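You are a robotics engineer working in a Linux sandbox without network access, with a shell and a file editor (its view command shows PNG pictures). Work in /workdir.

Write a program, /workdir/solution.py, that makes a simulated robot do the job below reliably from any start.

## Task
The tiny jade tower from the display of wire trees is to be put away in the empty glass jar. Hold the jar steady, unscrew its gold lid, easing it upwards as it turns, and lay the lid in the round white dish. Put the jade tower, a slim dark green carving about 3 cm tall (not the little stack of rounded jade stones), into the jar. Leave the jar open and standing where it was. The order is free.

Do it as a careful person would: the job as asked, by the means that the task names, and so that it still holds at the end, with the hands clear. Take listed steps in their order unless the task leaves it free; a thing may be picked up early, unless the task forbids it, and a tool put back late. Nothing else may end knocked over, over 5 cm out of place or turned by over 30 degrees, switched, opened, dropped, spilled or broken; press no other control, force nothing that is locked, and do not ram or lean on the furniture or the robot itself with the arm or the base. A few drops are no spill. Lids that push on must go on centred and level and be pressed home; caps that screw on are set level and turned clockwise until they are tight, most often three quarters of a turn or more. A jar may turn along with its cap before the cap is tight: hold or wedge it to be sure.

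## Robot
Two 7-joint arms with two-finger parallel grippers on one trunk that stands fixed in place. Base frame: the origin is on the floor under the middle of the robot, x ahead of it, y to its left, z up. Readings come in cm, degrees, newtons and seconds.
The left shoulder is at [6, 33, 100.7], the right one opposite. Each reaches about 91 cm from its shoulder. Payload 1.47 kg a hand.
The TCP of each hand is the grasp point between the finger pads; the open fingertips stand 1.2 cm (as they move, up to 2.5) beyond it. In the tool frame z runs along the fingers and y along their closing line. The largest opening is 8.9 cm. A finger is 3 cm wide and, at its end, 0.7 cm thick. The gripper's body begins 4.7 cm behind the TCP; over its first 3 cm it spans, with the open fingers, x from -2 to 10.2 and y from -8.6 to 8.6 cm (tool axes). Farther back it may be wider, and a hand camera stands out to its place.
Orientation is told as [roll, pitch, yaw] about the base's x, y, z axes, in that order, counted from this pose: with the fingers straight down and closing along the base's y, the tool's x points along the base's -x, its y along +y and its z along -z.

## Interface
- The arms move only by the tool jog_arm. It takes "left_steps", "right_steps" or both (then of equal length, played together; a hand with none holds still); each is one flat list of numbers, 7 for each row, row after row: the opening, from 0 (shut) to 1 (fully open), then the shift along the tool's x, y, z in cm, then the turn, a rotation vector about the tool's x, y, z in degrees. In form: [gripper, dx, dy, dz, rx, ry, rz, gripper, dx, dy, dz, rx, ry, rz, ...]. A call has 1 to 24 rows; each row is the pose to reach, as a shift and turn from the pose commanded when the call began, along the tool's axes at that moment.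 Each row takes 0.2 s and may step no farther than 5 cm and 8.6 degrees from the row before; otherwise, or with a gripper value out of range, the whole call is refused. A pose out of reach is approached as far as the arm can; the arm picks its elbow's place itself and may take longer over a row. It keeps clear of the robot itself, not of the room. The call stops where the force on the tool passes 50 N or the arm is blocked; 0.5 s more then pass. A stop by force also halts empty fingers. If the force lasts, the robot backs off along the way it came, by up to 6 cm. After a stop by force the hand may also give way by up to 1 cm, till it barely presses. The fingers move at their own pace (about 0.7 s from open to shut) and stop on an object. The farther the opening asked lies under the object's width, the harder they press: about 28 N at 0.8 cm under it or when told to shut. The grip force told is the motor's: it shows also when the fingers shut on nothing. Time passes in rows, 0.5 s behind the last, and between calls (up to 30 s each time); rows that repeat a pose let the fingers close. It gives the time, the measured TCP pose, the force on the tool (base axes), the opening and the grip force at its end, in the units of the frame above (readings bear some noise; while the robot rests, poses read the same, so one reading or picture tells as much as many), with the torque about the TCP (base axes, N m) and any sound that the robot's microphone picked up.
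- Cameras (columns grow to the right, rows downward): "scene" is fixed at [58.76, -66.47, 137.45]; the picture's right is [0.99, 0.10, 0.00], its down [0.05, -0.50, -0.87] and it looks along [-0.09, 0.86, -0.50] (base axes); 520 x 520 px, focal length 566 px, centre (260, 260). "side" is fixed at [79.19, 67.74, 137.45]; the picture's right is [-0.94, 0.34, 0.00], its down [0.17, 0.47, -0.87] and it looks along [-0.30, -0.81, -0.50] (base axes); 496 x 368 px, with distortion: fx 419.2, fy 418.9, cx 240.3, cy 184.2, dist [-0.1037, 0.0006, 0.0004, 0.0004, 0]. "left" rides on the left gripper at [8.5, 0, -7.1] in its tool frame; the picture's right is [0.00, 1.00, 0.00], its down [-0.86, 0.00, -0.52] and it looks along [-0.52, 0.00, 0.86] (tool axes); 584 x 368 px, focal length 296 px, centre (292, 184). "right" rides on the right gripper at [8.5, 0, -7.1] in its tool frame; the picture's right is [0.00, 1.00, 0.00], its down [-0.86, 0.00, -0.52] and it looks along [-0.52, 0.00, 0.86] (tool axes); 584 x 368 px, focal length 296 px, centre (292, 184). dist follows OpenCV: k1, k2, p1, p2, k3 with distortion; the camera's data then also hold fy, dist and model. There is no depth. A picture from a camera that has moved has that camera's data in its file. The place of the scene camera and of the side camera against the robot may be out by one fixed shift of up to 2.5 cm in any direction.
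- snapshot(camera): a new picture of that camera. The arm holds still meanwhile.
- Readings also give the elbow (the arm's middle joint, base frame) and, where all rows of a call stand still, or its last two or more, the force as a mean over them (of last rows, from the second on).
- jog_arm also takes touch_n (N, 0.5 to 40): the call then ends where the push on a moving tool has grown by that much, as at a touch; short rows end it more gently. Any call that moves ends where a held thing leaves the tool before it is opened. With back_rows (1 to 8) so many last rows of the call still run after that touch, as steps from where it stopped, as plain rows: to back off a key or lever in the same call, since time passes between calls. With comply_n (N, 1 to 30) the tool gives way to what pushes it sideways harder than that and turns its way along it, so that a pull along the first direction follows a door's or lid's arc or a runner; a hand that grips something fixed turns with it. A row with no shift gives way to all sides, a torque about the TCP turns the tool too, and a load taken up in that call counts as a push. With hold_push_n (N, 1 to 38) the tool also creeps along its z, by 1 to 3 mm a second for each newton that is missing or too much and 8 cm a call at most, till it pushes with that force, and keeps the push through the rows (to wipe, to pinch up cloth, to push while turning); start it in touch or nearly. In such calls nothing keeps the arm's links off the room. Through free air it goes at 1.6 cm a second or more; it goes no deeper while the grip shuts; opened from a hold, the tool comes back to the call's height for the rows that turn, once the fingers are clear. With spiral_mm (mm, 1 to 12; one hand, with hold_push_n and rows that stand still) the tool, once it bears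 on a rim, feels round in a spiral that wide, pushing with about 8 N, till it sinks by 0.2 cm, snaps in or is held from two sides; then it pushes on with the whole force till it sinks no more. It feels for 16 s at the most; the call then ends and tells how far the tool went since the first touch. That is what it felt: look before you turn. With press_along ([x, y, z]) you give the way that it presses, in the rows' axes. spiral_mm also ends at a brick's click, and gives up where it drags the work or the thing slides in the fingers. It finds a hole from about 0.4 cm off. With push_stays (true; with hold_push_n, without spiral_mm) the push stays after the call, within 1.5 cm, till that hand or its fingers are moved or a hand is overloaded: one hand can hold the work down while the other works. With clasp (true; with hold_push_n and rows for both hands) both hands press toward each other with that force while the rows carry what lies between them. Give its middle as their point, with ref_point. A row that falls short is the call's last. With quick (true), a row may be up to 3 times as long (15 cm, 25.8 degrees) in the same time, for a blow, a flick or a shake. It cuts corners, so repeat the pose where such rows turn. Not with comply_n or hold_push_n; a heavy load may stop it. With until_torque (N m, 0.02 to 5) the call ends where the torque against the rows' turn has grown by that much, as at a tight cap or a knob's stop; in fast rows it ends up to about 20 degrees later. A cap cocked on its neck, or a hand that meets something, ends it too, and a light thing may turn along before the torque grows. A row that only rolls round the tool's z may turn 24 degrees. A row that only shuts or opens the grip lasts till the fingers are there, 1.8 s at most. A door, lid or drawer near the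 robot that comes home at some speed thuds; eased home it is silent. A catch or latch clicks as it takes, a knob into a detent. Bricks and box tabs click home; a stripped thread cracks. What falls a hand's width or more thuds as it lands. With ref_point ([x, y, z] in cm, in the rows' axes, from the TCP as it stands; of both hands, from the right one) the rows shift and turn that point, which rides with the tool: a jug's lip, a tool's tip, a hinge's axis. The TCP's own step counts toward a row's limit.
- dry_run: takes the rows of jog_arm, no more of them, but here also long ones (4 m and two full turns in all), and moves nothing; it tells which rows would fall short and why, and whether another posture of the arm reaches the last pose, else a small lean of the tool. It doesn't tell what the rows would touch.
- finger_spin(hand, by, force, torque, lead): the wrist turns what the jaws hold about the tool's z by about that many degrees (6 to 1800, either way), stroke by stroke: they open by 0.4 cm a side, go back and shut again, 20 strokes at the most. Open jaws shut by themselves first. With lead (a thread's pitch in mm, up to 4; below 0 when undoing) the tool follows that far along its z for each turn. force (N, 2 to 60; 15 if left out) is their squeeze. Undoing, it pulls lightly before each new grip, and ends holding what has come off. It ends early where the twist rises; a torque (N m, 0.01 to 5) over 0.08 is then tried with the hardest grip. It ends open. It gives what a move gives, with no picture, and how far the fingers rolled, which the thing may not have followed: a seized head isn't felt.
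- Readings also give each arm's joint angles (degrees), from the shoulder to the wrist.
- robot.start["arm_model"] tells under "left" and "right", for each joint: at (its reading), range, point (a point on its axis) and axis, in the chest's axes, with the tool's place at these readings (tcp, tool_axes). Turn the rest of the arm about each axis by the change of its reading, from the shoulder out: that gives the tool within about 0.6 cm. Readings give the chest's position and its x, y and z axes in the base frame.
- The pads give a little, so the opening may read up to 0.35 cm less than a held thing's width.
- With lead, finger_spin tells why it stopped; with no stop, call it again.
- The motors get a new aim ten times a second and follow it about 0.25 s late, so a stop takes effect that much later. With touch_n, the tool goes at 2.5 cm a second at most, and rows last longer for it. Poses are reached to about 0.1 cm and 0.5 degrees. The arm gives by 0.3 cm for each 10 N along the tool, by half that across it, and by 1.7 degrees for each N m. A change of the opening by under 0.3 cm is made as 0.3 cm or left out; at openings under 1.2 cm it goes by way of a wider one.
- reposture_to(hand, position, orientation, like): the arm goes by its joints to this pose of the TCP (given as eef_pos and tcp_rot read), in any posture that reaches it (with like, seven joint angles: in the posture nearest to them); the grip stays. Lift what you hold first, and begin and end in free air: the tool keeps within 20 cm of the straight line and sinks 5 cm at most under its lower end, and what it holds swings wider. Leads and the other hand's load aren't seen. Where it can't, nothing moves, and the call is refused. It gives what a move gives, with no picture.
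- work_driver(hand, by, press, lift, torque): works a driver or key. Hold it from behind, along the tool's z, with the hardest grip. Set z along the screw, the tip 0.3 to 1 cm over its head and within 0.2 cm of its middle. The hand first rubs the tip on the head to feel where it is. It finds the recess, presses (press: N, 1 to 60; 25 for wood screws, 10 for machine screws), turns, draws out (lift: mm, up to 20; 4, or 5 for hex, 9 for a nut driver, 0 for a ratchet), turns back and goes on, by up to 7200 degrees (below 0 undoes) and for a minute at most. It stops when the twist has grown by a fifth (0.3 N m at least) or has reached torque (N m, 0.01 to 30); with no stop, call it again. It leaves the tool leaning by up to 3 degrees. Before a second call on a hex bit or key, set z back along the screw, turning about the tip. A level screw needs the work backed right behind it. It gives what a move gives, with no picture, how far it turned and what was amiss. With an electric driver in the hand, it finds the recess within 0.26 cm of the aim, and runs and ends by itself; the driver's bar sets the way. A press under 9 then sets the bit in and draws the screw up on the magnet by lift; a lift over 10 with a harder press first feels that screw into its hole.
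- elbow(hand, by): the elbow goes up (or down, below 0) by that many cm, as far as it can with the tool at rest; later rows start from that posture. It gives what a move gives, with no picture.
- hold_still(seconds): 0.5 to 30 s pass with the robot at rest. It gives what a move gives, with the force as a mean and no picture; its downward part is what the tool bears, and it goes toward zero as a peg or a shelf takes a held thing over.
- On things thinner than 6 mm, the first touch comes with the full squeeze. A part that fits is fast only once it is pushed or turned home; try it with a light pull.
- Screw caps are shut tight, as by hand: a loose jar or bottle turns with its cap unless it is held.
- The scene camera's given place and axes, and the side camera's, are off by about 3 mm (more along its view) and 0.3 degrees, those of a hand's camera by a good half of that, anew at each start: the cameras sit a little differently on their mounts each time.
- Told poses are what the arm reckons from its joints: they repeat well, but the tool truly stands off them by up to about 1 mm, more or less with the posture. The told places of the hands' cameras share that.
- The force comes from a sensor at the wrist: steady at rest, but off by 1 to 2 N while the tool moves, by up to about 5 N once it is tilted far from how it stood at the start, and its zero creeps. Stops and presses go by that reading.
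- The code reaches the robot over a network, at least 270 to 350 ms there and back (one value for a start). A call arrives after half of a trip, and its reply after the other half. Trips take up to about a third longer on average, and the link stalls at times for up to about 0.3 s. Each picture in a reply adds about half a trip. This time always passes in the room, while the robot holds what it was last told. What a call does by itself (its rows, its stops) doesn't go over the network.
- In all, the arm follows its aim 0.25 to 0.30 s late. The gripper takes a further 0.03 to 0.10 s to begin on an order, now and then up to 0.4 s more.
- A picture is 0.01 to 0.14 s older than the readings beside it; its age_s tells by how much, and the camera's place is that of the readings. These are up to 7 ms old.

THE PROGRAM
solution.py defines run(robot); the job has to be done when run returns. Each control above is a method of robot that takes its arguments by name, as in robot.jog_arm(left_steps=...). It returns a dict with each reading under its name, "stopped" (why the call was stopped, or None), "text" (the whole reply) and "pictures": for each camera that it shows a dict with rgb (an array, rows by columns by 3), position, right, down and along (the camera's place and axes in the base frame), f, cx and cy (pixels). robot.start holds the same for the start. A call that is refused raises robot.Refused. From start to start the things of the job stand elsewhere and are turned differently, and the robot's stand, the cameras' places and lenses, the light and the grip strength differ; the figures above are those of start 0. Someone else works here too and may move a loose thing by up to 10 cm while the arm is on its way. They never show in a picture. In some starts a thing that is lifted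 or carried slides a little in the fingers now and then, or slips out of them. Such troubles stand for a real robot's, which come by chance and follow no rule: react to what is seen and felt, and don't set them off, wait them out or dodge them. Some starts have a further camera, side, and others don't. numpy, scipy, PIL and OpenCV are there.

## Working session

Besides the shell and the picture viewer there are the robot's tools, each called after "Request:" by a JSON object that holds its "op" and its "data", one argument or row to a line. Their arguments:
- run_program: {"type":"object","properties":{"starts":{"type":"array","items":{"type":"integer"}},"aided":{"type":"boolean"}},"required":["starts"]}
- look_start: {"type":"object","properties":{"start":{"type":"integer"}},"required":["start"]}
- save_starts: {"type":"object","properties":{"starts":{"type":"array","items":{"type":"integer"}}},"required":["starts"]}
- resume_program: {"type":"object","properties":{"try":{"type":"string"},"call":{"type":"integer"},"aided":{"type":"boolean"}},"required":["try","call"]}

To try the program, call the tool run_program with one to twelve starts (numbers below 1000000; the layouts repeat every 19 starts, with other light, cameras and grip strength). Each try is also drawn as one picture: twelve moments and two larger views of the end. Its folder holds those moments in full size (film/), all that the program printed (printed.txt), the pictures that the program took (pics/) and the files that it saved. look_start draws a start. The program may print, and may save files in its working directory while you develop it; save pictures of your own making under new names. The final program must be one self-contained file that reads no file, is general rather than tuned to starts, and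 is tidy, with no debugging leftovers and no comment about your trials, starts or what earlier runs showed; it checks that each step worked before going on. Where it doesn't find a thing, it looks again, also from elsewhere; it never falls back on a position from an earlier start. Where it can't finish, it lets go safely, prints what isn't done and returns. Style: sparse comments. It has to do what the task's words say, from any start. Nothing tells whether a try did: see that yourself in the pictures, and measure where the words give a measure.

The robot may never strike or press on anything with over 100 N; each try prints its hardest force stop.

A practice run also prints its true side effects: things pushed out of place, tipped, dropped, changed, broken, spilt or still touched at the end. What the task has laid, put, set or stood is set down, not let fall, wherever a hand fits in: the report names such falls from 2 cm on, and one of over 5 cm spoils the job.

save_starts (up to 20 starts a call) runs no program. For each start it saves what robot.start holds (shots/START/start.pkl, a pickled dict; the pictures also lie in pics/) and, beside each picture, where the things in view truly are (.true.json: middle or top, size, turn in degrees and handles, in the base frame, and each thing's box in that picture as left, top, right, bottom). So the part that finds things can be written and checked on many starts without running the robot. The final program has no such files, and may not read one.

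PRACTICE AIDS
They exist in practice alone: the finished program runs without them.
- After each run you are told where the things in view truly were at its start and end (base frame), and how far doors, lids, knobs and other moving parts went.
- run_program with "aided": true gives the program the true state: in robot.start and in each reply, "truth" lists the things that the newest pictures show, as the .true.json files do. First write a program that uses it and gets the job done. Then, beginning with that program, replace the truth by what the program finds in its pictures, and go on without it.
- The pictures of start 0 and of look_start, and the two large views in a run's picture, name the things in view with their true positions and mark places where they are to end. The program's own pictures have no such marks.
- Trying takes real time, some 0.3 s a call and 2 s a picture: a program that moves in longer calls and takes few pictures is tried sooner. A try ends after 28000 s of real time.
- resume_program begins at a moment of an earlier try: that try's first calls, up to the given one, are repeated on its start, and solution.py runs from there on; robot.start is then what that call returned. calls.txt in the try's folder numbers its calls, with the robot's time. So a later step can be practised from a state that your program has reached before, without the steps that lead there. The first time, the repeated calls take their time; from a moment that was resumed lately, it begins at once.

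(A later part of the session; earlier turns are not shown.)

Request:
{"op": "run_program", "data": {
  "starts": [130,131,132,133,134,135],
  "aided": true
}}

```text
start 130: the program ran to its end; ended at 422 s after 194 calls; force stops 0; side effects: none; picture: runs/019_start130/film.png
truly, at the start (base frame, cm): empty bead jar middle [54.5, 12.5, 82.6], turned -169.0 degrees; bead dish middle [61.2, 26.2, 80.6], turned -50.0 degrees; jade carving middle [82.0, -0.8, 85.4], turned -90.0 degrees; lid of the empty bead jar middle [54.5, 12.5, 86.9], turned -169.0 degrees
truly, at the end (base frame, cm): empty bead jar middle [53.5, 13.0, 82.6], turned -160.0 degrees; bead dish middle [61.1, 26.2, 80.6], turned -50.0 degrees; jade carving middle [52.3, 13.6, 80.0], turned 58.0 degrees; trailing bead plant middle [80.3, 60.3, 83.7], turned -90.0 degrees; flat copper tree middle [80.8, 48.9, 82.1], turned -90.0 degrees; lid of the empty bead jar middle [61.1, 26.2, 79.4], turned -171.0 degrees
INJECT drop lid 0.52 [57.95 19.7  91.82]
Problem: the left hand lost what it held.
INJECT drop tower 0.73 [58.59  8.71 94.7 ]
Problem: the right hand lost what it held.
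INJECT drop tower 0.02 [57.74 10.46 94.12]
Problem: the left hand lost what it held.
Problem: the left arm fell short of its aim.
Done: the lid is in the dish and the tower in the jar.

start 131: the program ran to its end; ended at 664 s after 356 calls; force stops 0; side effects: jar empty/cap on the floor; picture: runs/019_start131/film.png
truly, at the start (base frame, cm): empty bead jar middle [43.5, 8.3, 82.6], turned 18.0 degrees; bead dish middle [53.1, 51.8, 80.6], turned -140.0 degrees; jade carving middle [77.0, -0.8, 85.4], turned -90.0 degrees; lid of the empty bead jar middle [43.5, 8.3, 86.9], turned 18.0 degrees
truly, at the end (base frame, cm): empty bead jar middle [43.2, 8.3, 82.6], turned 19.0 degrees; bead dish middle [53.1, 51.8, 80.6], turned -140.0 degrees; jade carving middle [43.2, 9.0, 79.0], turned 49.0 degrees; trailing bead plant middle [75.3, 60.3, 83.7], turned -90.0 degrees; flat copper tree middle [75.8, 48.9, 82.1], turned -90.0 degrees; little copper tree middle [76.1, 39.7, 82.0], turned -90.0 degrees; lacy copper tree middle [80.1, 71.1, 84.6], turned -90.0 degrees; mixed chip tree middle [86.0, 58.3, 84.3], turned -90.0 degrees; white pitted pebble middle [76.8, -0.9, 82.2], turned -90.0 degrees; small bead plant middle [74.2, 31.5, 81.5], turned -90.0 degrees; coiled wire willow middle [79.7, -2.9, 90.3], turned -90.0 degrees
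INJECT drop lid 0.12 [44.55 13.86 91.85]
Problem: the left hand lost what it held.
Problem: the lid was not found.
Problem: the lid was not found.
Problem: the lid was not found.
Problem: the lid was not found.
Problem: the lid was not found.
INJECT drop tower 0.29 [61.3   1.54 93.97]
Problem: the right hand lost what it held.
INJECT drop tower 0.61 [49.39  5.09 94.16]
Problem: the right hand lost what it held.
Not done: the lid is not in the dish.

start 132: the program ran to its end; ended at 289 s after 140 calls; force stops 0; side effects: none; picture: runs/019_start132/film.png
truly, at the start (base frame, cm): empty bead jar middle [47.6, -13.1, 82.6], turned -150.0 degrees; bead dish middle [45.4, 27.8, 80.6], turned 141.0 degrees; jade carving middle [77.0, -10.8, 85.4], turned -90.0 degrees; lid of the empty bead jar middle [47.6, -13.1, 86.9], turned -150.0 degrees
truly, at the end (base frame, cm): empty bead jar middle [47.5, -13.2, 82.6], turned -151.0 degrees; bead dish middle [45.2, 27.8, 80.6], turned 141.0 degrees; jade carving middle [48.9, -13.2, 79.9], turned -47.0 degrees; trailing bead plant middle [75.3, 50.3, 83.7], turned -90.0 degrees; lid of the empty bead jar middle [45.3, 27.8, 79.4], turned 131.0 degrees; white pitted pebble middle [76.8, -10.9, 82.2], turned -90.0 degrees; lacy copper tree middle [80.1, 61.1, 84.6], turned -90.0 degrees; flat copper tree middle [75.8, 38.9, 82.1], turned -90.0 degrees; coiled wire willow middle [79.7, -12.9, 90.3], turned -90.0 degrees; bead lavender pot middle [75.7, -2.7, 83.3], turned -90.0 degrees; mixed chip tree middle [86.0, 48.3, 84.3], turned -90.0 degrees
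INJECT drop lid 0.64 [45.88 13.42 91.95]
Problem: the left hand lost what it held.
INJECT drop tower 0.5 [ 57.54 -11.87  94.26]
Problem: the right hand lost what it held.
INJECT drop tower 0.01 [ 56.78 -10.78  93.69]
Problem: the right hand lost what it held.
Done: the lid is in the dish and the tower in the jar.

start 133: the program ran to its end; ended at 328 s after 154 calls; force stops 0; side effects: none; picture: runs/019_start133/film.png
truly, at the start (base frame, cm): empty bead jar middle [61.3, -8.2, 82.6], turned 67.0 degrees; bead dish middle [61.8, 18.7, 80.6], turned -165.0 degrees; jade carving middle [77.0, -5.8, 85.4], turned -90.0 degrees; lid of the empty bead jar middle [61.3, -8.2, 86.9], turned 67.0 degrees
truly, at the end (base frame, cm): empty bead jar middle [61.2, -8.1, 82.6], turned 67.0 degrees; bead dish middle [61.8, 18.6, 80.6], turned -164.0 degrees; jade carving middle [61.5, -7.3, 79.0], turned -70.0 degrees; trailing bead plant middle [75.3, 55.3, 83.7], turned -90.0 degrees; flat copper tree middle [75.8, 43.9, 82.1], turned -90.0 degrees; lacy copper tree middle [80.1, 66.1, 84.6], turned -90.0 degrees; white pitted pebble middle [76.8, -5.9, 82.2], turned -90.0 degrees; coiled wire willow middle [79.7, -7.9, 90.3], turned -90.0 degrees; mixed chip tree middle [86.0, 53.3, 84.3], turned -90.0 degrees; little copper tree middle [76.1, 34.7, 82.0], turned -90.0 degrees; bead lavender pot middle [75.7, 2.3, 83.3], turned -90.0 degrees
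INJECT drop lid 0.8 [61.54 13.15 91.96]
Problem: the left hand lost what it held.
INJECT drop tower 0.1 [67.73 -6.   93.45]
Problem: the right hand lost what it held.
INJECT drop tower 0.12 [65.8  -2.68 93.93]
Problem: the right hand lost what it held.
Done: the lid is in the dish and the tower in the jar.

start 134: the program ran to its end; ended at 768 s after 404 calls; force stops 0; side effects: none; picture: runs/019_start134/film.png
truly, at the start (base frame, cm): empty bead jar middle [46.9, 26.9, 82.6], turned -99.0 degrees; bead dish middle [56.5, 45.0, 80.6], turned -114.0 degrees; jade carving middle [77.0, -5.8, 85.4], turned -90.0 degrees; lid of the empty bead jar middle [46.9, 26.9, 86.9], turned -99.0 degrees
truly, at the end (base frame, cm): empty bead jar middle [46.8, 26.8, 82.6], turned -99.0 degrees; bead dish middle [56.5, 45.0, 80.6], turned -114.0 degrees; jade carving middle [53.2, 11.6, 78.6], turned -87.0 degrees; lid of the empty bead jar middle [56.5, 44.9, 79.4], turned 52.0 degrees; trailing bead plant middle [75.3, 55.3, 83.7], turned -90.0 degrees; flat copper tree middle [75.8, 43.9, 82.1], turned -90.0 degrees; lacy copper tree middle [80.1, 66.1, 84.6], turned -90.0 degrees; white pitted pebble middle [76.8, -5.9, 82.2], turned -90.0 degrees; coiled wire willow middle [79.7, -7.9, 90.3], turned -90.0 degrees; mixed chip tree middle [86.0, 53.3, 84.3], turned -90.0 degrees; little copper tree middle [76.1, 34.6, 82.0], turned -90.0 degrees; bead lavender pot middle [75.7, 2.3, 83.3], turned -90.0 degrees
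INJECT drop lid 0.35 [50.18 33.35 91.95]
Problem: the left hand lost what it held.
Problem: the right hand lost what it held.
Problem: the right hand lost what it held.
Problem: the right hand lost what it held.
Problem: the right arm fell short of its aim.
Problem: the right arm fell short of its aim.
Problem: the right arm fell short of its aim.
Problem: the right arm fell short of its aim.
Problem: the right arm fell short of its aim.
Problem: the right arm fell short of its aim.
Problem: the right arm fell short of its aim.
Problem: the right arm fell short of its aim.
Problem: the tower was not found.
Problem: the right arm fell short of its aim.
Problem: the right arm fell short of its aim.
Problem: the right arm fell short of its aim.
Problem: the right arm fell short of its aim.
Problem: the right arm fell short of its aim.
Problem: the right arm fell short of its aim.
Problem: the right arm fell short of its aim.
Problem: the tower was not found.
Problem: the right arm fell short of its aim.
Problem: the right arm fell short of its aim.
Problem: the right arm fell short of its aim.
Problem: the right arm fell short of its aim.
Problem: the right arm fell short of its aim.
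Problem: the right arm fell short of its aim.
Problem: the tower was not found.
Problem: the right arm fell short of its aim.
Problem: the right arm fell short of its aim.
Problem: the right arm fell short of its aim.
Problem: the right arm fell short of its aim.
Problem: the right arm fell short of its aim.
Problem: the right arm fell short of its aim.
Problem: the tower was not found.
Not done: the tower is not in the jar.

start 135: the program ran to its end; ended at 640 s after 364 calls; force stops 0; side effects: jade tower is still touched; picture: runs/019_start135/film.png
truly, at the start (base frame, cm): empty bead jar middle [52.4, 19.7, 82.6], turned 151.0 degrees; bead dish middle [56.1, 41.0, 80.6], turned -129.0 degrees; jade carving middle [77.0, -10.8, 85.4], turned -90.0 degrees; lid of the empty bead jar middle [52.4, 19.7, 86.9], turned 151.0 degrees
truly, at the end (base frame, cm): empty bead jar middle [52.4, 19.7, 82.6], turned 151.0 degrees; bead dish middle [56.0, 41.0, 80.6], turned -128.0 degrees; jade carving middle [46.2, -20.1, 103.8], turned 65.0 degrees; lid of the empty bead jar middle [55.9, 41.0, 79.4], turned 72.0 degrees; trailing bead plant middle [75.3, 50.3, 83.7], turned -90.0 degrees; white pitted pebble middle [76.8, -10.9, 82.2], turned -90.0 degrees; lacy copper tree middle [80.1, 61.1, 84.6], turned -90.0 degrees; flat copper tree middle [75.8, 38.9, 82.1], turned -90.0 degrees; coiled wire willow middle [79.7, -12.9, 90.3], turned -90.0 degrees; bead lavender pot middle [75.7, -2.7, 83.3], turned -90.0 degrees; mixed chip tree middle [86.0, 48.3, 84.3], turned -90.0 degrees
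INJECT drop lid 0.56 [54.38 31.83 91.92]
Problem: the left hand lost what it held.
INJECT drop tower 0.6 [58.25  7.07 94.39]
Problem: the right hand lost what it held.
INJECT drop tower 0.6 [53.85 14.99 94.32]
Problem: the right hand lost what it held.
Problem: the tower does not go into the mouth of the jar.
Problem: the tower was not found.
Problem: the tower was not found.
Problem: the tower was not found.
Problem: the tower was not found.
Not done: the tower is not in the jar.
```

```bash
cd /workdir && cat dev/tail.py && cat dev/inject.py && cat dev/notes.sh && ls runs/019_start134 | head -20
```

```text
# ---- development only ----
import pickle, traceback
_LOG=[]; _K={}; _NOTE=[]
_N={'empty bead jar':'jar','lid of the empty bead jar':'lid','bead dish':'dish','jade carving':'tower'}
_call=Link.call
def _dbg_call(self,control,**a):
    try: r=_call(self,control,**a)
    except Failed as e:
        _NOTE.append(f'REFUSED {e}'); raise
    tag='/'.join(f.name for f in traceback.extract_stack()[:-1] if f.filename==traceback.extract_stack()[-1].filename and f.name not in('run','do','persist','attempt','_dbg_call','picture','look','jog','<lambda>','<listcomp>','wrapped'))
    self.n=getattr(self,'n',0)+1
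    for t in r.get('truth',[]):
        n=_N.get(t['name'])
        if n:
            if n in _K and n in('jar','dish') and distance(t['centre'],_K[n]['centre'])>1: print('MOVED',self.n,tag,n,_K[n]['centre'],'->',t['centre'])
            _K[n]=t
    R=self.readings
    _NOTE.append(f"{self.n} t={R['time_s']} {control} {tag} "+(a.get('camera') or ' '.join(f"{h[0]} {R[h+'_eef_pos']} {R[h+'_tcp_rot']} gap {R[h+'_finger_gap']} F {R[h+'_contact_force']} q {R[h+'_joint angles']}" for h in('left','right') if h+'_steps' in a or a.get('hand')==h))+f" {(r.get('stopped') or '')[:110]}"+(' '+' '.join(f"{n}={t['centre']},{t['tilt']}" for n,t in _K.items()) if control=='snapshot' else ''))
    if control=='snapshot': _LOG.append((f'{self.n} {tag}',a['camera'],r['pictures'][a['camera']],{k:v for k,v in {**R,**r}.items() if k!='pictures'}))
    return r
Link.call=_dbg_call
def _trace(cls,name,show):
    f=getattr(cls,name)
    def wrapped(self,*a,**k):
        r=f(self,*a,**k); _NOTE.append(f'      {name}: '+show(self,r)); return r
    setattr(cls,name,wrapped)
_trace(Round,'match',lambda s,r:f'{s.name} {r[0]:.2f} {np.round(r[1],2)}')
_trace(Tower,'find',lambda s,r:f'{r} {s.at} {s.axis}')
_trace(Tower,'sight',lambda s,r:f'{r}')
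_area=coloured_area
def coloured_area(*a):
    r=_area(*a); _NOTE.append(f'      area {r:.2f}'); return r
_run=run
def run(robot):
    np.set_printoptions(precision=2,suppress=True)
    for c,p in robot.start['pictures'].items(): _LOG.append(('0 start',c,p,{k:v for k,v in robot.start.items() if k!='pictures'}))
    try: _run(robot)
    finally:
        pickle.dump(_LOG,open('log.pkl','wb')); open('notes.txt','w').write('\n'.join(_NOTE)+'\n')

# ---- fault injection, development only ----
import random
_run2=run
def run(robot):
    rnd=random.Random(int(sum(robot.start['left_joint angles'])*10+robot.start['pictures']['scene']['rgb'].sum())+SEED)
    left={'lid':LID_DROPS,'tower':TOWER_DROPS}
    ap=Job.approach
    def approach(self,thing,options,posture=None):
        for h in (self.left,self.right):
            what='lid' if thing is self.dish else 'tower'
            if h.load is not None and left[what]>0:
                left[what]-=1
                _,_,poses,*_=self.choose(thing,options(),posture); p,R=h.pose; s=rnd.uniform(*RANGE[what])
                h.move((p+(poses[0][0]-p)*s,R)); print('INJECT drop',what,round(s,2),h.pose[0])
                o=h.opening; l=h.load; h.load=None; h.set_fingers(h.gap+.6); h.load=l; h.set_fingers(o)
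        if SHIFT and thing not in shifted_once and 'overlook' not in [f.name for f in traceback.extract_stack()]:
            shifted_once.append(thing)
            if thing is not self.tower:
                d=flat(rnd.uniform(0,360))*rnd.uniform(5,10); thing.at=thing.at+d; print('INJECT shift',thing.name,d)
        return ap(self,thing,options,posture)
    shifted_once=[]
    Job.approach=approach
    _run2(robot)
if globals().get('SLIDE'):
    _unscrew=Job.unscrew
    def unscrew(self):
        n=[SLIDE]; real=self.left.solve
        def solve(*a):
            n[0]-=1
            return None if n[0]>=0 else real(*a)
        self.left.solve=solve
        try: _unscrew(self)
        finally: del self.left.solve
    Job.unscrew=unscrew
#!/bin/bash
# usage: notes.sh run from to
awk -v a=$2 -v b=$3 '/^[0-9]+ /{n=$1} n>=a && n<=b' /workdir/runs/$1/notes.txt | sed -E -e 's/ q \[[^]]*\]//' -e 's/put_lid_away\///; s/put_tower_away\///; s/ jog_arm//; s/\/move / /' -e 's/ (jar|dish)=\[[^]]*\],[0-9]*//g' -e 's/stopped in row ([0-9]+) \([a-z]* hand\): (.{28}).*/STOP \1 \2/' | cut -c1-${4:-170}
calls.txt
film
film.png
log.pkl
notes.txt
pics
printed.txt
solution.py
```

View /workdir/runs/019_start134/film.png

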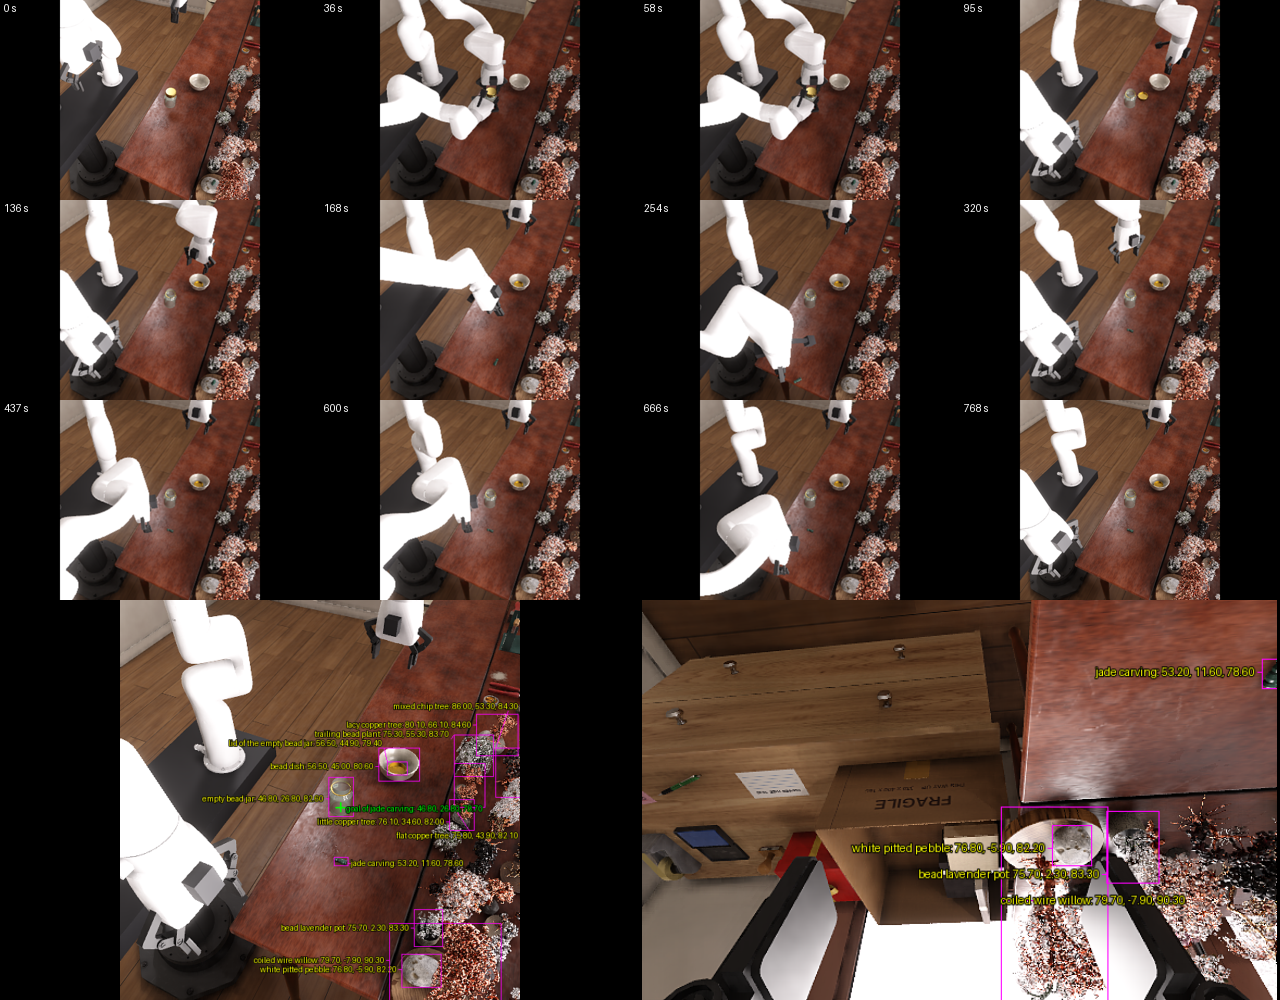

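```bash
cd /workdir && grep -n "" runs/019_start134/notes.txt | awk -F: '{print}' | sed -n 1,5p | cut -c1-200; awk '/^[0-9]+ /{n=$1} n>=84 && n<=190' runs/019_start134/notes.txt | sed -E -e 's/put_lid_away\///; s/put_tower_away\///; s/ jog_arm//; s/\/move / /' -e 's/ (jar|dish|lid)=\[[^]]*\],[0-9]*//g' -e 's/ F \[[^]]*\]//' | cut -c1-230
```

```text
1:      match: jar 0.88 [46.5  26.85 87.65]
2:      match: jar 0.82 [47.3  27.3  87.65]
3:      match: dish 0.94 [56.05 44.9  83.1 ]
4:      match: dish 0.56 [57.05 45.45 83.1 ]
5:1 t=3.2 reposture_to survey/swing l [48.01, 55.98, 106.03] [-0.1, 0.1, -95.1] gap 8.9 F [-0.2, 0.1, 0.0] q [-32.7, -0.1, 4.1, 101.8, -0.1, 78.3, 56.3] 
84 t=159.4 pick_tower r [75.66, -5.77, 87.87] [-0.5, -33.1, 0.2] gap 3.01 q [25.0, 42.4, -2.7, 82.6, -25.4, 26.8, -136.6] 
85 t=161.0 pick_tower/grasp/set_fingers r [75.66, -5.76, 87.86] [-0.5, -33.1, 0.3] gap 1.25 q [25.1, 42.4, -2.7, 82.6, -25.4, 26.7, -136.6] 
86 t=162.0 pick_tower r [75.64, -5.8, 88.52] [0.1, -32.8, -0.1] gap 1.25 q [24.4, 41.7, -1.9, 82.5, -24.8, 27.4, -137.4] 
87 t=164.9 pick_tower/back_off r [68.6, -5.82, 93.38] [0.0, -32.8, 0.0] gap 1.25 q [27.7, 25.7, -2.5, 99.6, -28.0, 27.4, -132.4] 
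88 t=167.3 drop_tower/approach r [56.01, 11.89, 94.46] [0.1, -32.9, -0.2] gap 0.0 q [49.8, 26.3, -2.8, 94.4, -35.1, 41.4, -109.2] stopped in row 6 (right hand): the held thing left the tool; the commanded pose is now the measured 
89 t=168.4 withdraw/back_off/rise r [56.01, 11.85, 95.02] [0.2, -32.9, -0.2] gap 0.0 q [49.6, 25.9, -2.6, 94.2, -34.8, 41.9, -109.7] 
90 t=171.4 withdraw/park/travel r [45.92, -19.94, 105.97] [0.1, -15.0, -5.0] gap 8.9 q [36.6, -22.9, -12.8, 127.6, -13.8, 62.1, -145.7] 
91 t=173.8 find_tower/views_of/travel r [49.6, 3.18, 94.94] [0.0, -9.7, 27.8] gap 8.9 q [45.7, 12.6, -5.7, 107.1, -1.1, 50.9, -167.0] 
92 t=173.8 snapshot find_tower/views_of right  tower=[61.3, -1.4, 78.6],91
93 t=176.2 find_tower/views_of/travel r [45.5, 14.5, 94.97] [-0.2, -10.2, 12.0] gap 8.9 q [55.3, 23.7, -3.5, 90.9, -6.3, 57.9, -136.8] 
94 t=176.2 snapshot find_tower/views_of right  tower=[61.3, -1.4, 78.6],91
      find: True [60.99 -1.62 79.19] [-0.33 -0.91  0.26]
95 t=182.8 pick_tower/approach/approach/travel r [50.53, 4.08, 97.07] [3.5, 3.9, -139.1] gap 2.75 q [63.3, 19.8, -26.3, 94.1, 5.8, 64.1, -4.4] 
96 t=188.6 pick_tower/approach/approach/travel r [61.03, -1.63, 93.45] [-0.1, 0.2, 70.0] gap 2.75 q [58.5, 42.2, -44.8, 73.2, 28.9, 76.0, 124.5] 
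97 t=188.6 snapshot pick_tower/approach/approach right  tower=[61.3, -1.4, 78.6],91
      sight: True
98 t=194.5 pick_tower/approach/approach r [60.97, -1.49, 84.07] [0.2, -0.2, 70.1] gap 2.75 q [59.3, 47.4, -42.6, 81.1, 33.8, 64.5, 121.3] 
99 t=194.5 snapshot pick_tower/approach/approach right  tower=[61.3, -1.4, 78.6],91
      sight: True
100 t=197.1 pick_tower/take_flat r [60.99, -1.68, 81.17] [-0.1, 0.2, 70.1] gap 2.75 q [58.9, 49.6, -41.4, 82.3, 34.7, 61.3, 120.7] 
101 t=199.0 pick_tower/take_flat r [60.98, -1.61, 80.53] [-0.1, 0.1, 70.1] gap 2.75 q [58.8, 50.1, -41.0, 82.4, 35.0, 60.7, 120.6] stopped in row 5 (right hand): the force on the tool changed by as much as was asked; the commanded
102 t=200.0 pick_tower/take_flat r [60.99, -1.61, 80.74] [-0.2, 0.1, 70.1] gap 2.75 q [58.8, 49.9, -41.1, 82.4, 34.9, 60.8, 120.7] 
103 t=201.4 pick_tower/take_flat/grasp/set_fingers r [60.99, -1.61, 80.73] [-0.1, 0.2, 70.1] gap 1.22 q [58.8, 49.9, -41.1, 82.4, 34.9, 60.8, 120.7] 
104 t=203.4 pick_tower/take_flat r [61.01, -1.75, 91.97] [-0.3, 0.1, 70.0] gap 0.0 q [58.9, 42.2, -44.2, 75.7, 29.0, 73.3, 124.2] stopped in row 7 (right hand): the held thing left the tool; the commanded pose is now the measured 
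105 t=204.7 withdraw/back_off/rise r [60.96, -1.72, 95.0] [-0.2, 0.1, 70.1] gap 0.0 q [58.0, 41.1, -44.4, 72.0, 27.9, 77.6, 125.0] 
106 t=210.3 withdraw/park/travel r [52.35, -12.26, 101.34] [-2.6, 5.5, -130.9] gap 8.9 q [51.0, 3.3, -29.7, 106.8, 7.0, 66.8, -30.4] 
107 t=215.0 withdraw/park/travel r [46.03, -19.99, 105.98] [0.0, -15.0, -5.0] gap 8.9 q [60.2, -26.7, -32.0, 126.7, -24.5, 65.5, -137.2] 
108 t=216.9 find_tower/views_of/travel r [52.95, -8.78, 94.96] [-0.2, -9.8, 15.9] gap 8.9 q [68.2, 7.2, -41.6, 116.2, 3.4, 48.9, -170.7] 
109 t=216.9 snapshot find_tower/views_of right  tower=[59.9, -5.5, 78.6],91
110 t=219.8 find_tower/views_of/travel r [51.25, 3.05, 95.12] [0.2, -10.2, -0.3] gap 8.9 q [74.8, 19.5, -38.7, 101.9, 7.1, 54.7, -144.9] 
111 t=219.8 snapshot find_tower/views_of right  tower=[59.9, -5.5, 78.6],91
      find: True [59.66 -5.65 79.1 ] [-0.48 -0.84  0.26]
112 t=227.0 pick_tower/approach/approach/travel r [55.1, -2.12, 96.93] [2.8, 3.7, -169.8] gap 2.75 q [84.0, 36.7, -67.5, 90.6, 31.6, 72.7, 2.8] 
113 t=232.0 pick_tower/approach/approach/travel r [59.64, -5.73, 93.49] [0.1, -0.1, 59.8] gap 2.75 q [74.9, 55.1, -78.4, 82.2, 53.8, 85.1, 118.2] 
114 t=232.0 snapshot pick_tower/approach/approach right  tower=[59.9, -5.5, 78.6],91
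      sight: True
115 t=237.2 pick_tower/approach/approach r [59.68, -5.66, 84.03] [-0.3, 0.2, 59.8] gap 2.75 q [75.9, 62.2, -73.9, 88.7, 60.7, 76.2, 114.9] 
116 t=237.2 snapshot pick_tower/approach/approach right  tower=[59.9, -5.5, 78.6],91
      sight: True
117 t=239.7 pick_tower/take_flat r [59.69, -5.61, 81.18] [0.0, -0.1, 60.3] gap 2.75 q [75.1, 63.7, -71.2, 89.6, 62.4, 73.4, 113.7] 
118 t=241.8 pick_tower/take_flat r [59.62, -5.66, 80.52] [0.0, -0.1, 60.3] gap 2.75 q [75.1, 64.0, -70.6, 90.0, 62.7, 72.7, 113.5] stopped in row 6 (right hand): the force on the tool changed by as much as was asked; the commanded
119 t=243.0 pick_tower/take_flat r [59.63, -5.65, 80.74] [0.0, -0.1, 60.3] gap 2.75 q [75.1, 63.8, -70.8, 90.0, 62.6, 72.8, 113.5] 
120 t=244.5 pick_tower/take_flat/grasp/set_fingers r [59.63, -5.65, 80.73] [0.0, -0.1, 60.0] gap 1.22 q [75.1, 63.8, -70.8, 90.0, 62.6, 72.8, 113.9] 
121 t=246.7 pick_tower/take_flat r [59.6, -5.64, 93.73] [0.1, -0.1, 60.0] gap 0.45 q [75.0, 54.6, -78.1, 82.2, 53.3, 84.9, 118.3] 
122 t=247.5 drop_tower/approach r [59.54, -5.52, 93.69] [0.0, -0.1, 60.0] gap 0.0 q [75.1, 54.6, -78.1, 82.2, 53.3, 84.9, 118.4] stopped in row 1 (right hand): the held thing left the tool; the commanded pose is now the measured o
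123 t=248.5 withdraw/back_off/rise r [59.57, -5.57, 95.02] [0.0, -0.1, 60.0] gap 0.0 q [74.8, 53.7, -78.5, 80.9, 52.4, 86.2, 119.0] 
124 t=254.4 withdraw/park/travel r [51.84, -13.72, 101.25] [-12.6, -1.2, -141.5] gap 8.9 q [71.7, 15.5, -61.5, 98.4, 24.4, 82.2, -33.2] 
125 t=259.3 withdraw/park/travel r [45.94, -19.98, 106.03] [0.2, -14.8, -5.0] gap 8.9 q [79.6, -34.5, -45.2, 125.5, -35.5, 71.4, -128.4] 
126 t=261.0 find_tower/views_of/travel r [51.29, -12.4, 95.01] [0.1, -10.0, 13.0] gap 8.9 q [115.9, -13.3, -87.1, 122.4, -20.7, 50.1, -153.1] 
127 t=261.0 snapshot find_tower/views_of right  tower=[57.4, -11.6, 78.6],91
128 t=263.3 find_tower/views_of/travel r [50.0, -0.32, 94.88] [-0.2, -10.1, -2.7] gap 8.9 q [160.8, -22.5, -114.2, 107.8, -32.8, 59.5, -117.4] 
129 t=263.3 snapshot find_tower/views_of right  tower=[57.4, -11.6, 78.6],91
      find: True [ 57.2  -11.53  79.13] [-0.57 -0.82  0.  ]
130 t=269.7 pick_tower/approach/approach/travel r [53.92, -6.47, 97.05] [5.8, 19.9, -169.0] gap 2.82 q [154.1, -8.3, -119.0, 116.5, -28.4, 46.5, 41.3] 
131 t=275.3 pick_tower/approach/approach/travel r [57.19, -11.54, 93.53] [0.2, 0.2, 54.9] gap 2.82 q [159.3, -26.5, -127.9, 98.4, -22.4, 66.6, 162.7] 
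132 t=275.3 snapshot pick_tower/approach/approach right  tower=[57.4, -11.6, 78.6],91
      sight: True
133 t=280.4 pick_tower/approach/approach r [57.17, -11.55, 84.05] [0.0, -0.2, 55.4] gap 2.82 q [162.3, -33.4, -133.3, 105.2, -29.5, 54.2, 166.6] 
134 t=280.4 snapshot pick_tower/approach/approach right  tower=[57.4, -11.6, 78.6],91
      sight: True
135 t=283.0 pick_tower/take_flat r [57.23, -11.58, 81.14] [-0.4, 0.2, 54.9] gap 2.82 q [163.9, -36.3, -135.4, 105.8, -32.6, 51.4, 169.2] 
136 t=285.0 pick_tower/take_flat r [57.21, -11.58, 80.49] [0.1, -0.1, 54.9] gap 2.75 q [163.8, -37.1, -135.5, 105.9, -32.9, 50.7, 169.2] stopped in row 5 (right hand): the force on the tool changed by as much as was asked; the com
137 t=286.0 pick_tower/take_flat r [57.22, -11.58, 80.71] [0.1, -0.1, 54.9] gap 2.82 q [163.6, -36.9, -135.4, 105.9, -32.7, 50.9, 169.1] 
138 t=287.7 pick_tower/take_flat/grasp/set_fingers r [57.22, -11.57, 80.7] [0.1, -0.1, 54.9] gap 1.22 q [163.6, -36.9, -135.4, 105.9, -32.7, 50.9, 169.1] 
139 t=289.9 pick_tower/take_flat r [57.24, -11.54, 93.65] [0.2, -0.1, 54.9] gap 1.22 q [158.9, -26.5, -127.5, 98.5, -22.5, 66.4, 162.8] 
140 t=295.7 drop_tower/approach/approach/travel r [49.69, 5.0, 96.92] [15.1, 37.9, -138.3] gap 1.22 q [150.3, -14.3, -104.0, 123.6, -68.6, 30.8, 59.6] 
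141 t=301.4 drop_tower/approach/approach/travel r [38.21, 15.21, 97.09] [0.1, -33.0, 35.9] gap 1.22 q [161.7, -34.1, -91.9, 118.4, -72.1, 49.1, -109.7] 
142 t=302.9 drop_tower/approach/approach/travel r [41.55, 20.24, 95.83] [0.0, -33.1, 36.2] gap 1.22 q [175.3, -57.9, -90.7, 105.0, -90.2, 67.6, -109.9] 
143 t=304.9 withdraw/free/set_down/travel r [51.17, 11.76, 94.27] [0.0, -33.2, 14.3] gap 1.22 q [167.5, -56.1, -93.7, 104.4, -91.0, 71.6, -98.1] 
144 t=306.6 withdraw/free/set_down r [51.05, 11.8, 83.26] [-0.1, -32.8, 14.5] gap 1.22 q [171.2, -62.2, -104.8, 107.1, -101.4, 65.1, -90.2] 
145 t=309.4 withdraw/free/set_down r [51.15, 11.79, 80.99] [-0.1, -32.7, 14.5] gap 1.22 q [172.2, -63.8, -107.2, 106.8, -103.8, 64.0, -88.7] stopped in row 10 (right hand): the force on the tool changed by as much as was asked; th
146 t=310.9 withdraw/free/set_down/release/set_fingers r [51.11, 11.88, 80.97] [0.0, -33.2, 14.4] gap 2.18 q [172.3, -63.7, -107.3, 107.0, -104.4, 63.9, -88.1] 
147 t=313.3 withdraw/back_off/rise r [51.19, 11.87, 94.99] [0.0, -33.2, 14.4] gap 2.18 q [167.7, -54.1, -94.4, 103.8, -89.0, 70.6, -98.7] 
148 t=316.1 withdraw/park/travel r [46.01, -20.11, 105.94] [0.2, -14.9, -5.0] gap 8.83 q [111.0, -62.1, -53.5, 122.2, -60.7, 96.2, -110.1] 
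149 t=319.5 search/travel l [42.99, 29.26, 105.97] [-0.3, 0.0, -33.4] gap 8.83 q [-28.2, -23.9, 27.5, 122.1, 11.2, 79.8, 141.8] 
150 t=319.5 snapshot search left  tower=[53.2, 11.6, 78.6],92
      match: open jar 0.74 [46.5 27.  86. ]
151 t=322.8 search/travel l [52.74, 45.93, 106.19] [0.3, 0.0, -11.6] gap 8.83 q [-37.9, 1.0, 22.7, 100.3, -0.6, 78.6, 153.4] 
152 t=322.8 snapshot search left  tower=[53.2, 11.6, 78.6],92
      match: dish 0.95 [56.1 45.  83.1]
153 t=326.8 find_tower/views_of/make_way_for/park/travel l [47.98, 55.99, 105.96] [0.3, -0.2, -94.7] gap 8.83 q [-42.8, -0.3, 13.9, 102.1, 0.4, 78.1, 56.3] 
154 t=329.2 find_tower/views_of/travel r [45.61, 3.36, 94.93] [-0.1, -9.8, 27.8] gap 8.83 q [153.5, -60.0, -81.8, 108.5, -67.3, 82.2, -123.5] 
155 t=329.2 snapshot find_tower/views_of right  tower=[53.2, 11.6, 78.6],92
156 t=331.4 find_tower/views_of/travel r [41.73, 13.44, 95.14] [0.4, -10.1, 13.6] gap 8.83 q [175.5, -56.6, -90.6, 95.1, -66.5, 83.9, -103.4] 
      find: False [52. 12. 79.] [-0.57 -0.82  0.  ]
157 t=333.7 find_tower/views_of/travel r [53.56, -10.93, 94.97] [0.3, -10.3, 13.4] gap 8.83 q [132.8, -62.3, -79.0, 112.1, -68.6, 82.7, -125.4] 
158 t=333.7 snapshot find_tower/views_of right  tower=[53.2, 11.6, 78.6],92
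      find: True [53.1  11.48 79.21] [1.   0.09 0.  ]
159 t=336.6 find_tower/views_of/travel r [46.83, 2.69, 94.9] [-0.4, -9.6, 27.9] gap 8.83 q [153.1, -59.9, -82.5, 107.3, -67.2, 82.4, -125.4] 
160 t=336.6 snapshot find_tower/views_of right  tower=[53.2, 11.6, 78.6],92
161 t=339.0 find_tower/views_of/travel r [43.01, 13.09, 95.12] [0.2, -10.3, 13.1] gap 8.83 q [175.4, -58.6, -89.6, 93.8, -68.5, 85.6, -103.8] 
      find: False [53.1  11.48 79.21] [1.   0.09 0.  ]
162 t=342.0 find_tower/views_of/travel r [40.45, -11.74, 94.99] [0.2, -10.0, 20.5] gap 8.83 q [121.0, -69.9, -64.1, 135.0, -66.5, 87.7, -119.1] 
163 t=342.0 snapshot find_tower/views_of right  tower=[53.2, 11.6, 78.6],92
      find: False [53.1  11.48 79.21] [1.   0.09 0.  ]
164 t=344.9 find_tower/views_of/travel r [37.97, -0.21, 95.0] [-0.3, -9.8, 4.6] gap 8.83 q [144.3, -56.2, -73.4, 123.1, -63.1, 83.6, -93.0] 
165 t=344.9 snapshot find_tower/views_of right  tower=[53.2, 11.6, 78.6],92
      find: True [53.2  11.79 78.94] [1.   0.09 0.  ]
166 t=347.9 find_tower/views_of/travel r [46.69, 3.17, 95.1] [0.0, -10.2, 28.0] gap 8.83 q [153.6, -61.5, -81.4, 107.3, -68.8, 83.2, -124.6] 
167 t=347.9 snapshot find_tower/views_of right  tower=[53.2, 11.6, 78.6],92
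168 t=349.9 find_tower/views_of/travel r [43.23, 12.95, 94.99] [0.0, -9.6, 13.7] gap 8.83 q [175.5, -57.2, -91.2, 93.3, -66.6, 84.6, -105.5] 
      find: False [53.2  11.79 78.94] [1.   0.09 0.  ]
169 t=352.4 find_tower/views_of/travel r [55.21, 5.69, 94.97] [0.1, -10.2, 26.2] gap 8.83 q [166.1, -62.6, -90.6, 86.6, -69.9, 84.0, -133.1] 
170 t=352.4 snapshot find_tower/views_of right  tower=[53.2, 11.6, 78.6],92
      find: True [53.1  11.49 79.19] [-1.   -0.09  0.  ]
171 t=355.2 find_tower/views_of/travel r [46.76, 2.74, 94.97] [0.0, -10.2, 28.1] gap 8.83 q [152.6, -60.6, -81.9, 107.9, -67.9, 82.1, -125.2] 
172 t=355.2 snapshot find_tower/views_of right  tower=[53.2, 11.6, 78.6],92
173 t=357.5 find_tower/views_of/travel r [43.07, 12.97, 95.04] [0.0, -10.2, 13.2] gap 8.83 q [175.3, -58.2, -90.0, 93.8, -68.1, 85.4, -104.1] 
      find: False [53.1  11.49 79.19] [-1.   -0.09  0.  ]
174 t=359.1 find_tower/views_of/travel r [41.62, 5.26, 94.95] [0.0, -9.7, 28.1] gap 8.83 q [155.9, -61.0, -79.5, 111.4, -67.9, 83.7, -118.0] 
175 t=359.1 snapshot find_tower/views_of right  tower=[53.2, 11.6, 78.6],92
      find: True [53.1  11.52 79.16] [-1.   -0.09  0.  ]
176 t=360.8 find_tower/views_of/travel r [46.7, 2.84, 95.08] [0.0, -10.2, 28.1] gap 8.83 q [153.0, -61.8, -81.1, 107.7, -68.9, 83.3, -124.8] 
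177 t=360.8 snapshot find_tower/views_of right  tower=[53.2, 11.6, 78.6],92
178 t=362.9 find_tower/views_of/travel r [42.91, 13.04, 95.01] [0.1, -10.1, 13.2] gap 8.83 q [175.3, -58.1, -90.1, 93.9, -67.9, 85.3, -104.0] 
      find: False [53.1  11.52 79.16] [-1.   -0.09  0.  ]
179 t=365.8 find_tower/views_of/make_way_for/park/travel r [46.18, -20.06, 106.08] [-0.1, -14.9, -4.8] gap 8.83 q [113.4, -64.1, -53.4, 121.3, -62.3, 98.8, -109.4] 
180 t=370.2 find_tower/views_of/travel l [51.44, 30.2, 94.96] [0.1, -9.8, -14.9] gap 8.83 q [-38.0, -10.5, 39.4, 131.4, 12.0, 47.7, 159.2] 
181 t=370.2 snapshot find_tower/views_of left  tower=[53.2, 11.6, 78.6],92
      find: True [53.09 11.72 78.57] [-1.  0.  0.]
182 t=374.0 find_tower/views_of/make_way_for/park/travel l [47.94, 56.0, 105.99] [0.0, 0.1, -94.9] gap 8.83 q [-43.7, -0.3, 15.0, 102.0, 0.0, 78.2, 56.3] 
183 t=376.7 find_tower/views_of/travel r [46.76, 2.99, 94.96] [-0.1, -9.8, 27.9] gap 8.83 q [153.9, -63.3, -80.6, 107.0, -70.0, 84.9, -124.3] 
184 t=376.7 snapshot find_tower/views_of right  tower=[53.2, 11.6, 78.6],92
185 t=379.6 find_tower/views_of/travel r [42.9, 12.97, 95.01] [0.1, -10.0, 13.7] gap 8.83 q [175.2, -56.8, -91.2, 94.1, -66.5, 84.0, -105.0] 
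      find: False [53.09 11.72 78.57] [-1.  0.  0.]
186 t=383.1 find_tower/views_of/make_way_for/park/travel r [46.04, -19.87, 105.96] [0.1, -15.0, -5.0] gap 8.83 q [112.3, -63.1, -53.4, 122.0, -61.5, 97.4, -109.3] 
187 t=386.8 find_tower/views_of/travel l [37.32, 30.09, 95.03] [-0.4, -9.9, -15.3] gap 8.83 q [-36.2, -47.2, 35.4, 153.9, 33.8, 62.0, 141.4] 
188 t=386.8 snapshot find_tower/views_of left  tower=[53.2, 11.6, 78.6],92
      find: True [52.86 11.78 78.59] [1. 0. 0.]
189 t=391.2 find_tower/views_of/make_way_for/park/travel l [47.94, 55.85, 106.09] [0.1, 0.1, -95.1] gap 8.83 q [-42.5, -0.5, 13.9, 102.1, 0.1, 78.2, 56.3] 
190 t=394.3 find_tower/views_of/travel r [46.48, 2.92, 94.99] [-0.2, -10.2, 27.9] gap 8.83 q [153.2, -61.7, -81.1, 108.0, -69.0, 83.4, -124.1] 
```

```bash
cd /workdir && grep -n "drop_tower" runs/019_start135/notes.txt | cut -c1-60 | tail -12; awk '/^[0-9]+ /{n=$1} n>=108 && n<=150' runs/019_start135/notes.txt | sed -E -e 's/put_lid_away\///; s/put_tower_away\///; s/ jog_arm//; s/\/move / /' -e 's/ (dish|lid)=\[[^]]*\],[0-9]*//g' | cut -c1-250
```

```text
114:91 t=178.7 jog_arm put_tower_away/drop_tower/approach/mo
115:92 t=180.1 jog_arm put_tower_away/drop_tower/approach/se
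116:93 t=181.6 jog_arm put_tower_away/drop_tower/approach/se
136:110 t=218.7 jog_arm put_tower_away/drop_tower/approach/m
137:111 t=220.2 jog_arm put_tower_away/drop_tower/approach/s
138:112 t=221.6 jog_arm put_tower_away/drop_tower/approach/s
163:132 t=272.1 jog_arm put_tower_away/drop_tower/approach/a
164:133 t=276.9 jog_arm put_tower_away/drop_tower/approach/a
165:134 t=276.9 snapshot put_tower_away/drop_tower/approach/
167:135 t=279.4 jog_arm put_tower_away/drop_tower/approach/a
168:136 t=279.4 snapshot put_tower_away/drop_tower/approach/
170:137 t=282.0 jog_arm put_tower_away/drop_tower/move r [51
108 t=215.1 pick_tower/take_flat/grasp/set_fingers r [57.78, 9.04, 80.7] [0.0, 0.1, 115.4] gap 1.19 F [0.0, 0.3, 0.0] q [58.9, 53.8, -31.9, 69.9, 28.3, 63.8, 89.9] 
109 t=217.4 pick_tower/take_flat r [57.74, 9.02, 93.64] [0.1, 0.1, 115.4] gap 1.19 F [0.1, 0.3, -0.5] q [56.7, 47.5, -33.0, 58.4, 24.0, 80.2, 93.2] 
110 t=218.7 drop_tower/approach r [53.85, 14.99, 94.32] [-0.1, -0.1, 115.3] gap 1.19 F [0.4, 0.2, -0.2] q [59.6, 50.7, -31.3, 50.8, 23.9, 83.5, 100.5] 
111 t=220.2 drop_tower/approach/set_fingers r [53.82, 15.03, 94.32] [-0.1, -0.2, 115.3] gap 1.77 F [0.0, 0.1, -0.1] q [59.7, 50.6, -31.2, 51.0, 23.9, 83.4, 100.4] 
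112 t=221.6 drop_tower/approach/set_fingers r [53.82, 15.03, 94.32] [-0.1, -0.2, 115.3] gap 0.0 F [-0.1, 0.2, -0.1] q [59.7, 50.6, -31.2, 51.0, 23.9, 83.4, 100.4] 
113 t=222.7 withdraw/back_off/rise r [53.92, 15.08, 94.98] [-0.1, -0.2, 115.3] gap 0.0 F [-0.1, 0.3, -0.1] q [59.0, 51.0, -31.0, 49.0, 23.9, 84.7, 100.7] 
114 t=228.4 withdraw/park/travel r [48.75, -7.3, 102.05] [4.5, 5.7, -96.6] gap 8.87 F [0.2, 0.1, -0.2] q [54.9, -1.6, -24.3, 111.6, 1.3, 62.8, -53.1] 
115 t=232.1 withdraw/park/travel r [45.92, -19.99, 106.11] [-0.2, -14.7, -5.2] gap 8.87 F [0.4, 0.3, -0.1] q [62.4, -27.2, -33.4, 126.3, -25.5, 66.6, -136.2] 
116 t=235.2 tower_in_jar/overlook/approach/approach/travel r [54.54, 14.71, 95.84] [0.2, -0.2, -65.3] gap 8.87 F [0.1, 0.1, 0.4] q [55.4, 51.1, -25.4, 45.7, 19.3, 86.1, -77.1] 
117 t=235.2 snapshot tower_in_jar/overlook/approach/approach right  jar=[52.4, 19.7, 82.6],0 tower=[57.2, 7.8, 78.6],92
      match: open jar 0.74 [52.44 19.62 86.  ]
      area 0.00
118 t=239.2 find_tower/views_of/travel r [47.41, 6.3, 95.06] [0.1, -10.1, 28.0] gap 8.87 F [0.1, 0.2, 0.1] q [58.7, 13.6, -15.6, 106.1, 1.3, 51.1, -164.9] 
119 t=239.2 snapshot find_tower/views_of right  jar=[52.4, 19.7, 82.6],0 tower=[57.2, 7.8, 78.6],92
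120 t=241.5 find_tower/views_of/travel r [43.38, 17.61, 95.01] [-0.1, -10.0, 11.8] gap 8.87 F [0.4, -0.1, 0.4] q [69.4, 27.3, -17.2, 86.6, 1.2, 59.9, -137.8] 
121 t=241.5 snapshot find_tower/views_of right  jar=[52.4, 19.7, 82.6],0 tower=[57.2, 7.8, 78.6],92
      find: True [57.35  8.01 78.38] [-0.42  0.91  0.  ]
122 t=247.8 pick_tower/approach/approach/travel r [47.53, 7.42, 96.99] [3.1, 3.0, -144.5] gap 2.79 F [0.3, 0.2, 0.2] q [80.2, 24.4, -42.5, 92.1, 14.0, 67.2, 0.2] 
123 t=252.1 pick_tower/approach/approach/travel r [57.29, 8.12, 93.48] [0.1, 0.1, 115.4] gap 2.79 F [-0.2, 0.6, -0.1] q [64.8, 49.5, -48.1, 62.4, 34.9, 81.5, 87.6] 
124 t=252.1 snapshot pick_tower/approach/approach right  jar=[52.4, 19.7, 82.6],0 tower=[57.2, 7.8, 78.6],92
      sight: True
125 t=257.2 pick_tower/approach/approach r [57.35, 7.92, 83.97] [0.0, 0.0, 114.9] gap 2.79 F [-0.1, 0.4, -0.1] q [67.2, 54.3, -46.9, 71.9, 39.2, 69.8, 84.6] 
126 t=257.2 snapshot pick_tower/approach/approach right  jar=[52.4, 19.7, 82.6],0 tower=[57.2, 7.8, 78.6],92
      sight: True
127 t=259.7 pick_tower/take_flat r [57.31, 8.12, 81.15] [0.0, 0.0, 114.9] gap 2.79 F [0.1, 0.5, 0.0] q [66.8, 56.4, -45.4, 72.6, 40.1, 66.9, 84.3] 
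128 t=261.6 pick_tower/take_flat r [57.45, 8.02, 80.48] [0.0, 0.0, 114.9] gap 2.79 F [-0.2, 0.5, 0.5] q [66.5, 56.9, -45.0, 72.7, 40.3, 66.2, 84.1] stopped in row 6 (right hand): the force on the tool changed by as much as was asked; the commanded po
129 t=262.6 pick_tower/take_flat r [57.44, 8.08, 80.71] [0.0, 0.0, 114.9] gap 2.79 F [-0.1, 0.4, -0.2] q [66.6, 56.7, -45.1, 72.7, 40.2, 66.4, 84.2] 
130 t=264.1 pick_tower/take_flat/grasp/set_fingers r [57.36, 8.0, 80.69] [0.0, 0.0, 114.9] gap 1.22 F [-0.1, 0.5, -0.1] q [66.7, 56.5, -45.1, 73.1, 40.2, 66.2, 84.1] 
131 t=266.4 pick_tower/take_flat r [57.37, 7.95, 93.68] [0.0, 0.0, 114.8] gap 1.22 F [0.0, 0.3, -0.2] q [64.3, 48.9, -47.0, 62.7, 33.8, 81.2, 88.3] 
132 t=272.1 drop_tower/approach/approach/travel r [47.23, 7.74, 96.99] [18.3, 1.8, -95.1] gap 1.22 F [0.5, 0.2, -0.3] q [82.1, 14.8, -36.3, 105.9, -6.2, 49.6, -33.4] 
133 t=276.9 drop_tower/approach/approach/travel r [51.33, 18.97, 94.87] [-0.4, -33.0, 28.6] gap 1.22 F [0.3, 0.2, -0.7] q [69.2, 26.9, -21.0, 98.7, -8.9, 25.9, -148.8] 
134 t=276.9 snapshot drop_tower/approach/approach right  jar=[52.4, 19.7, 82.6],0 tower=[52.2, 19.4, 93.1],124
      match: open jar 0.72 [52.44 19.67 86.  ]
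135 t=279.4 drop_tower/approach/approach r [51.4, 19.08, 92.23] [0.3, -33.0, 28.7] gap 1.22 F [0.4, 0.1, -0.3] q [67.9, 28.9, -19.8, 100.2, -8.7, 21.9, -148.6] 
136 t=279.4 snapshot drop_tower/approach/approach right  jar=[52.4, 19.7, 82.6],0 tower=[52.3, 19.6, 90.4],124
      match: open jar 0.58 [52.34 19.62 86.  ]
137 t=282.0 drop_tower r [51.26, 19.14, 90.97] [0.0, -32.9, 28.6] gap 1.22 F [0.4, -0.1, -0.6] q [68.1, 30.0, -19.9, 100.6, -9.4, 20.8, -147.4] stopped in row 7 (right hand): the force on the tool changed by as much as was asked; the commanded pose n
138 t=283.2 withdraw/free/set_down/rise r [51.27, 19.06, 93.25] [0.0, -32.9, 28.6] gap 1.22 F [0.5, 0.4, -0.4] q [67.8, 27.9, -19.5, 99.7, -9.7, 23.8, -147.9] 
139 t=284.2 withdraw/back_off/rise r [51.26, 19.05, 95.0] [0.0, -32.9, 28.6] gap 1.22 F [0.5, -0.2, -0.5] q [67.6, 26.5, -19.2, 98.7, -9.9, 26.1, -148.3] 
140 t=288.1 withdraw/park/travel r [45.9, -19.85, 105.94] [0.1, -15.3, -5.1] gap 1.22 F [0.7, 0.5, 0.0] q [58.1, -26.5, -30.0, 127.3, -23.8, 64.8, -137.5] 
141 t=290.8 search/travel l [49.29, 22.22, 106.0] [-0.1, -0.1, -41.0] gap 8.87 F [0.4, 0.1, -0.2] q [-0.7, -6.7, 13.7, 108.9, 1.7, 77.7, 151.5] 
142 t=290.8 snapshot search left  jar=[52.4, 19.7, 82.6],0 tower=[46.3, -19.9, 103.9],106
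      match: open jar 0.68 [52.35 19.75 86.  ]
143 t=293.4 search/travel l [52.26, 42.3, 106.12] [0.1, -0.1, -15.7] gap 8.87 F [0.5, -0.1, 0.6] q [-12.7, -1.6, 1.3, 103.4, 0.0, 78.2, 152.9] 
144 t=293.4 snapshot search left  jar=[52.4, 19.7, 82.6],0 tower=[46.3, -19.9, 103.9],106
      match: dish 0.94 [55.95 40.95 83.1 ]
145 t=297.2 tower_in_jar/overlook/approach/approach/make_way_for/park/travel l [48.09, 55.98, 105.98] [0.0, 0.0, -95.2] gap 8.87 F [0.2, -0.1, 0.4] q [-19.9, -0.1, -8.8, 101.8, 0.0, 78.3, 56.1] 
146 t=300.2 tower_in_jar/overlook/approach/approach/travel r [54.69, 14.67, 95.86] [-0.2, 0.1, -65.3] gap 1.22 F [-0.6, 0.5, -0.6] q [53.4, 51.7, -22.1, 43.7, 17.3, 87.1, -76.4] 
147 t=300.2 snapshot tower_in_jar/overlook/approach/approach right  jar=[52.4, 19.7, 82.6],0 tower=[54.6, 14.9, 93.9],91
      match: open jar 0.74 [52.45 19.6  86.  ]
      area 0.00
148 t=303.7 find_tower/views_of/make_way_for/park/travel r [46.01, -20.04, 106.03] [0.2, -15.1, -4.9] gap 1.22 F [0.3, 0.1, -0.1] q [60.0, -27.0, -31.9, 126.9, -24.5, 65.3, -137.5] 
149 t=307.5 find_tower/views_of/travel l [40.33, 20.21, 94.97] [-0.1, -9.6, -31.3] gap 8.87 F [0.9, 0.2, 0.2] q [-9.2, -29.1, 26.7, 146.9, 19.6, 51.7, 153.1] 
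150 t=307.5 snapshot find_tower/views_of left  jar=[52.4, 19.7, 82.6],0 tower=[46.4, -20.0, 103.9],106
```

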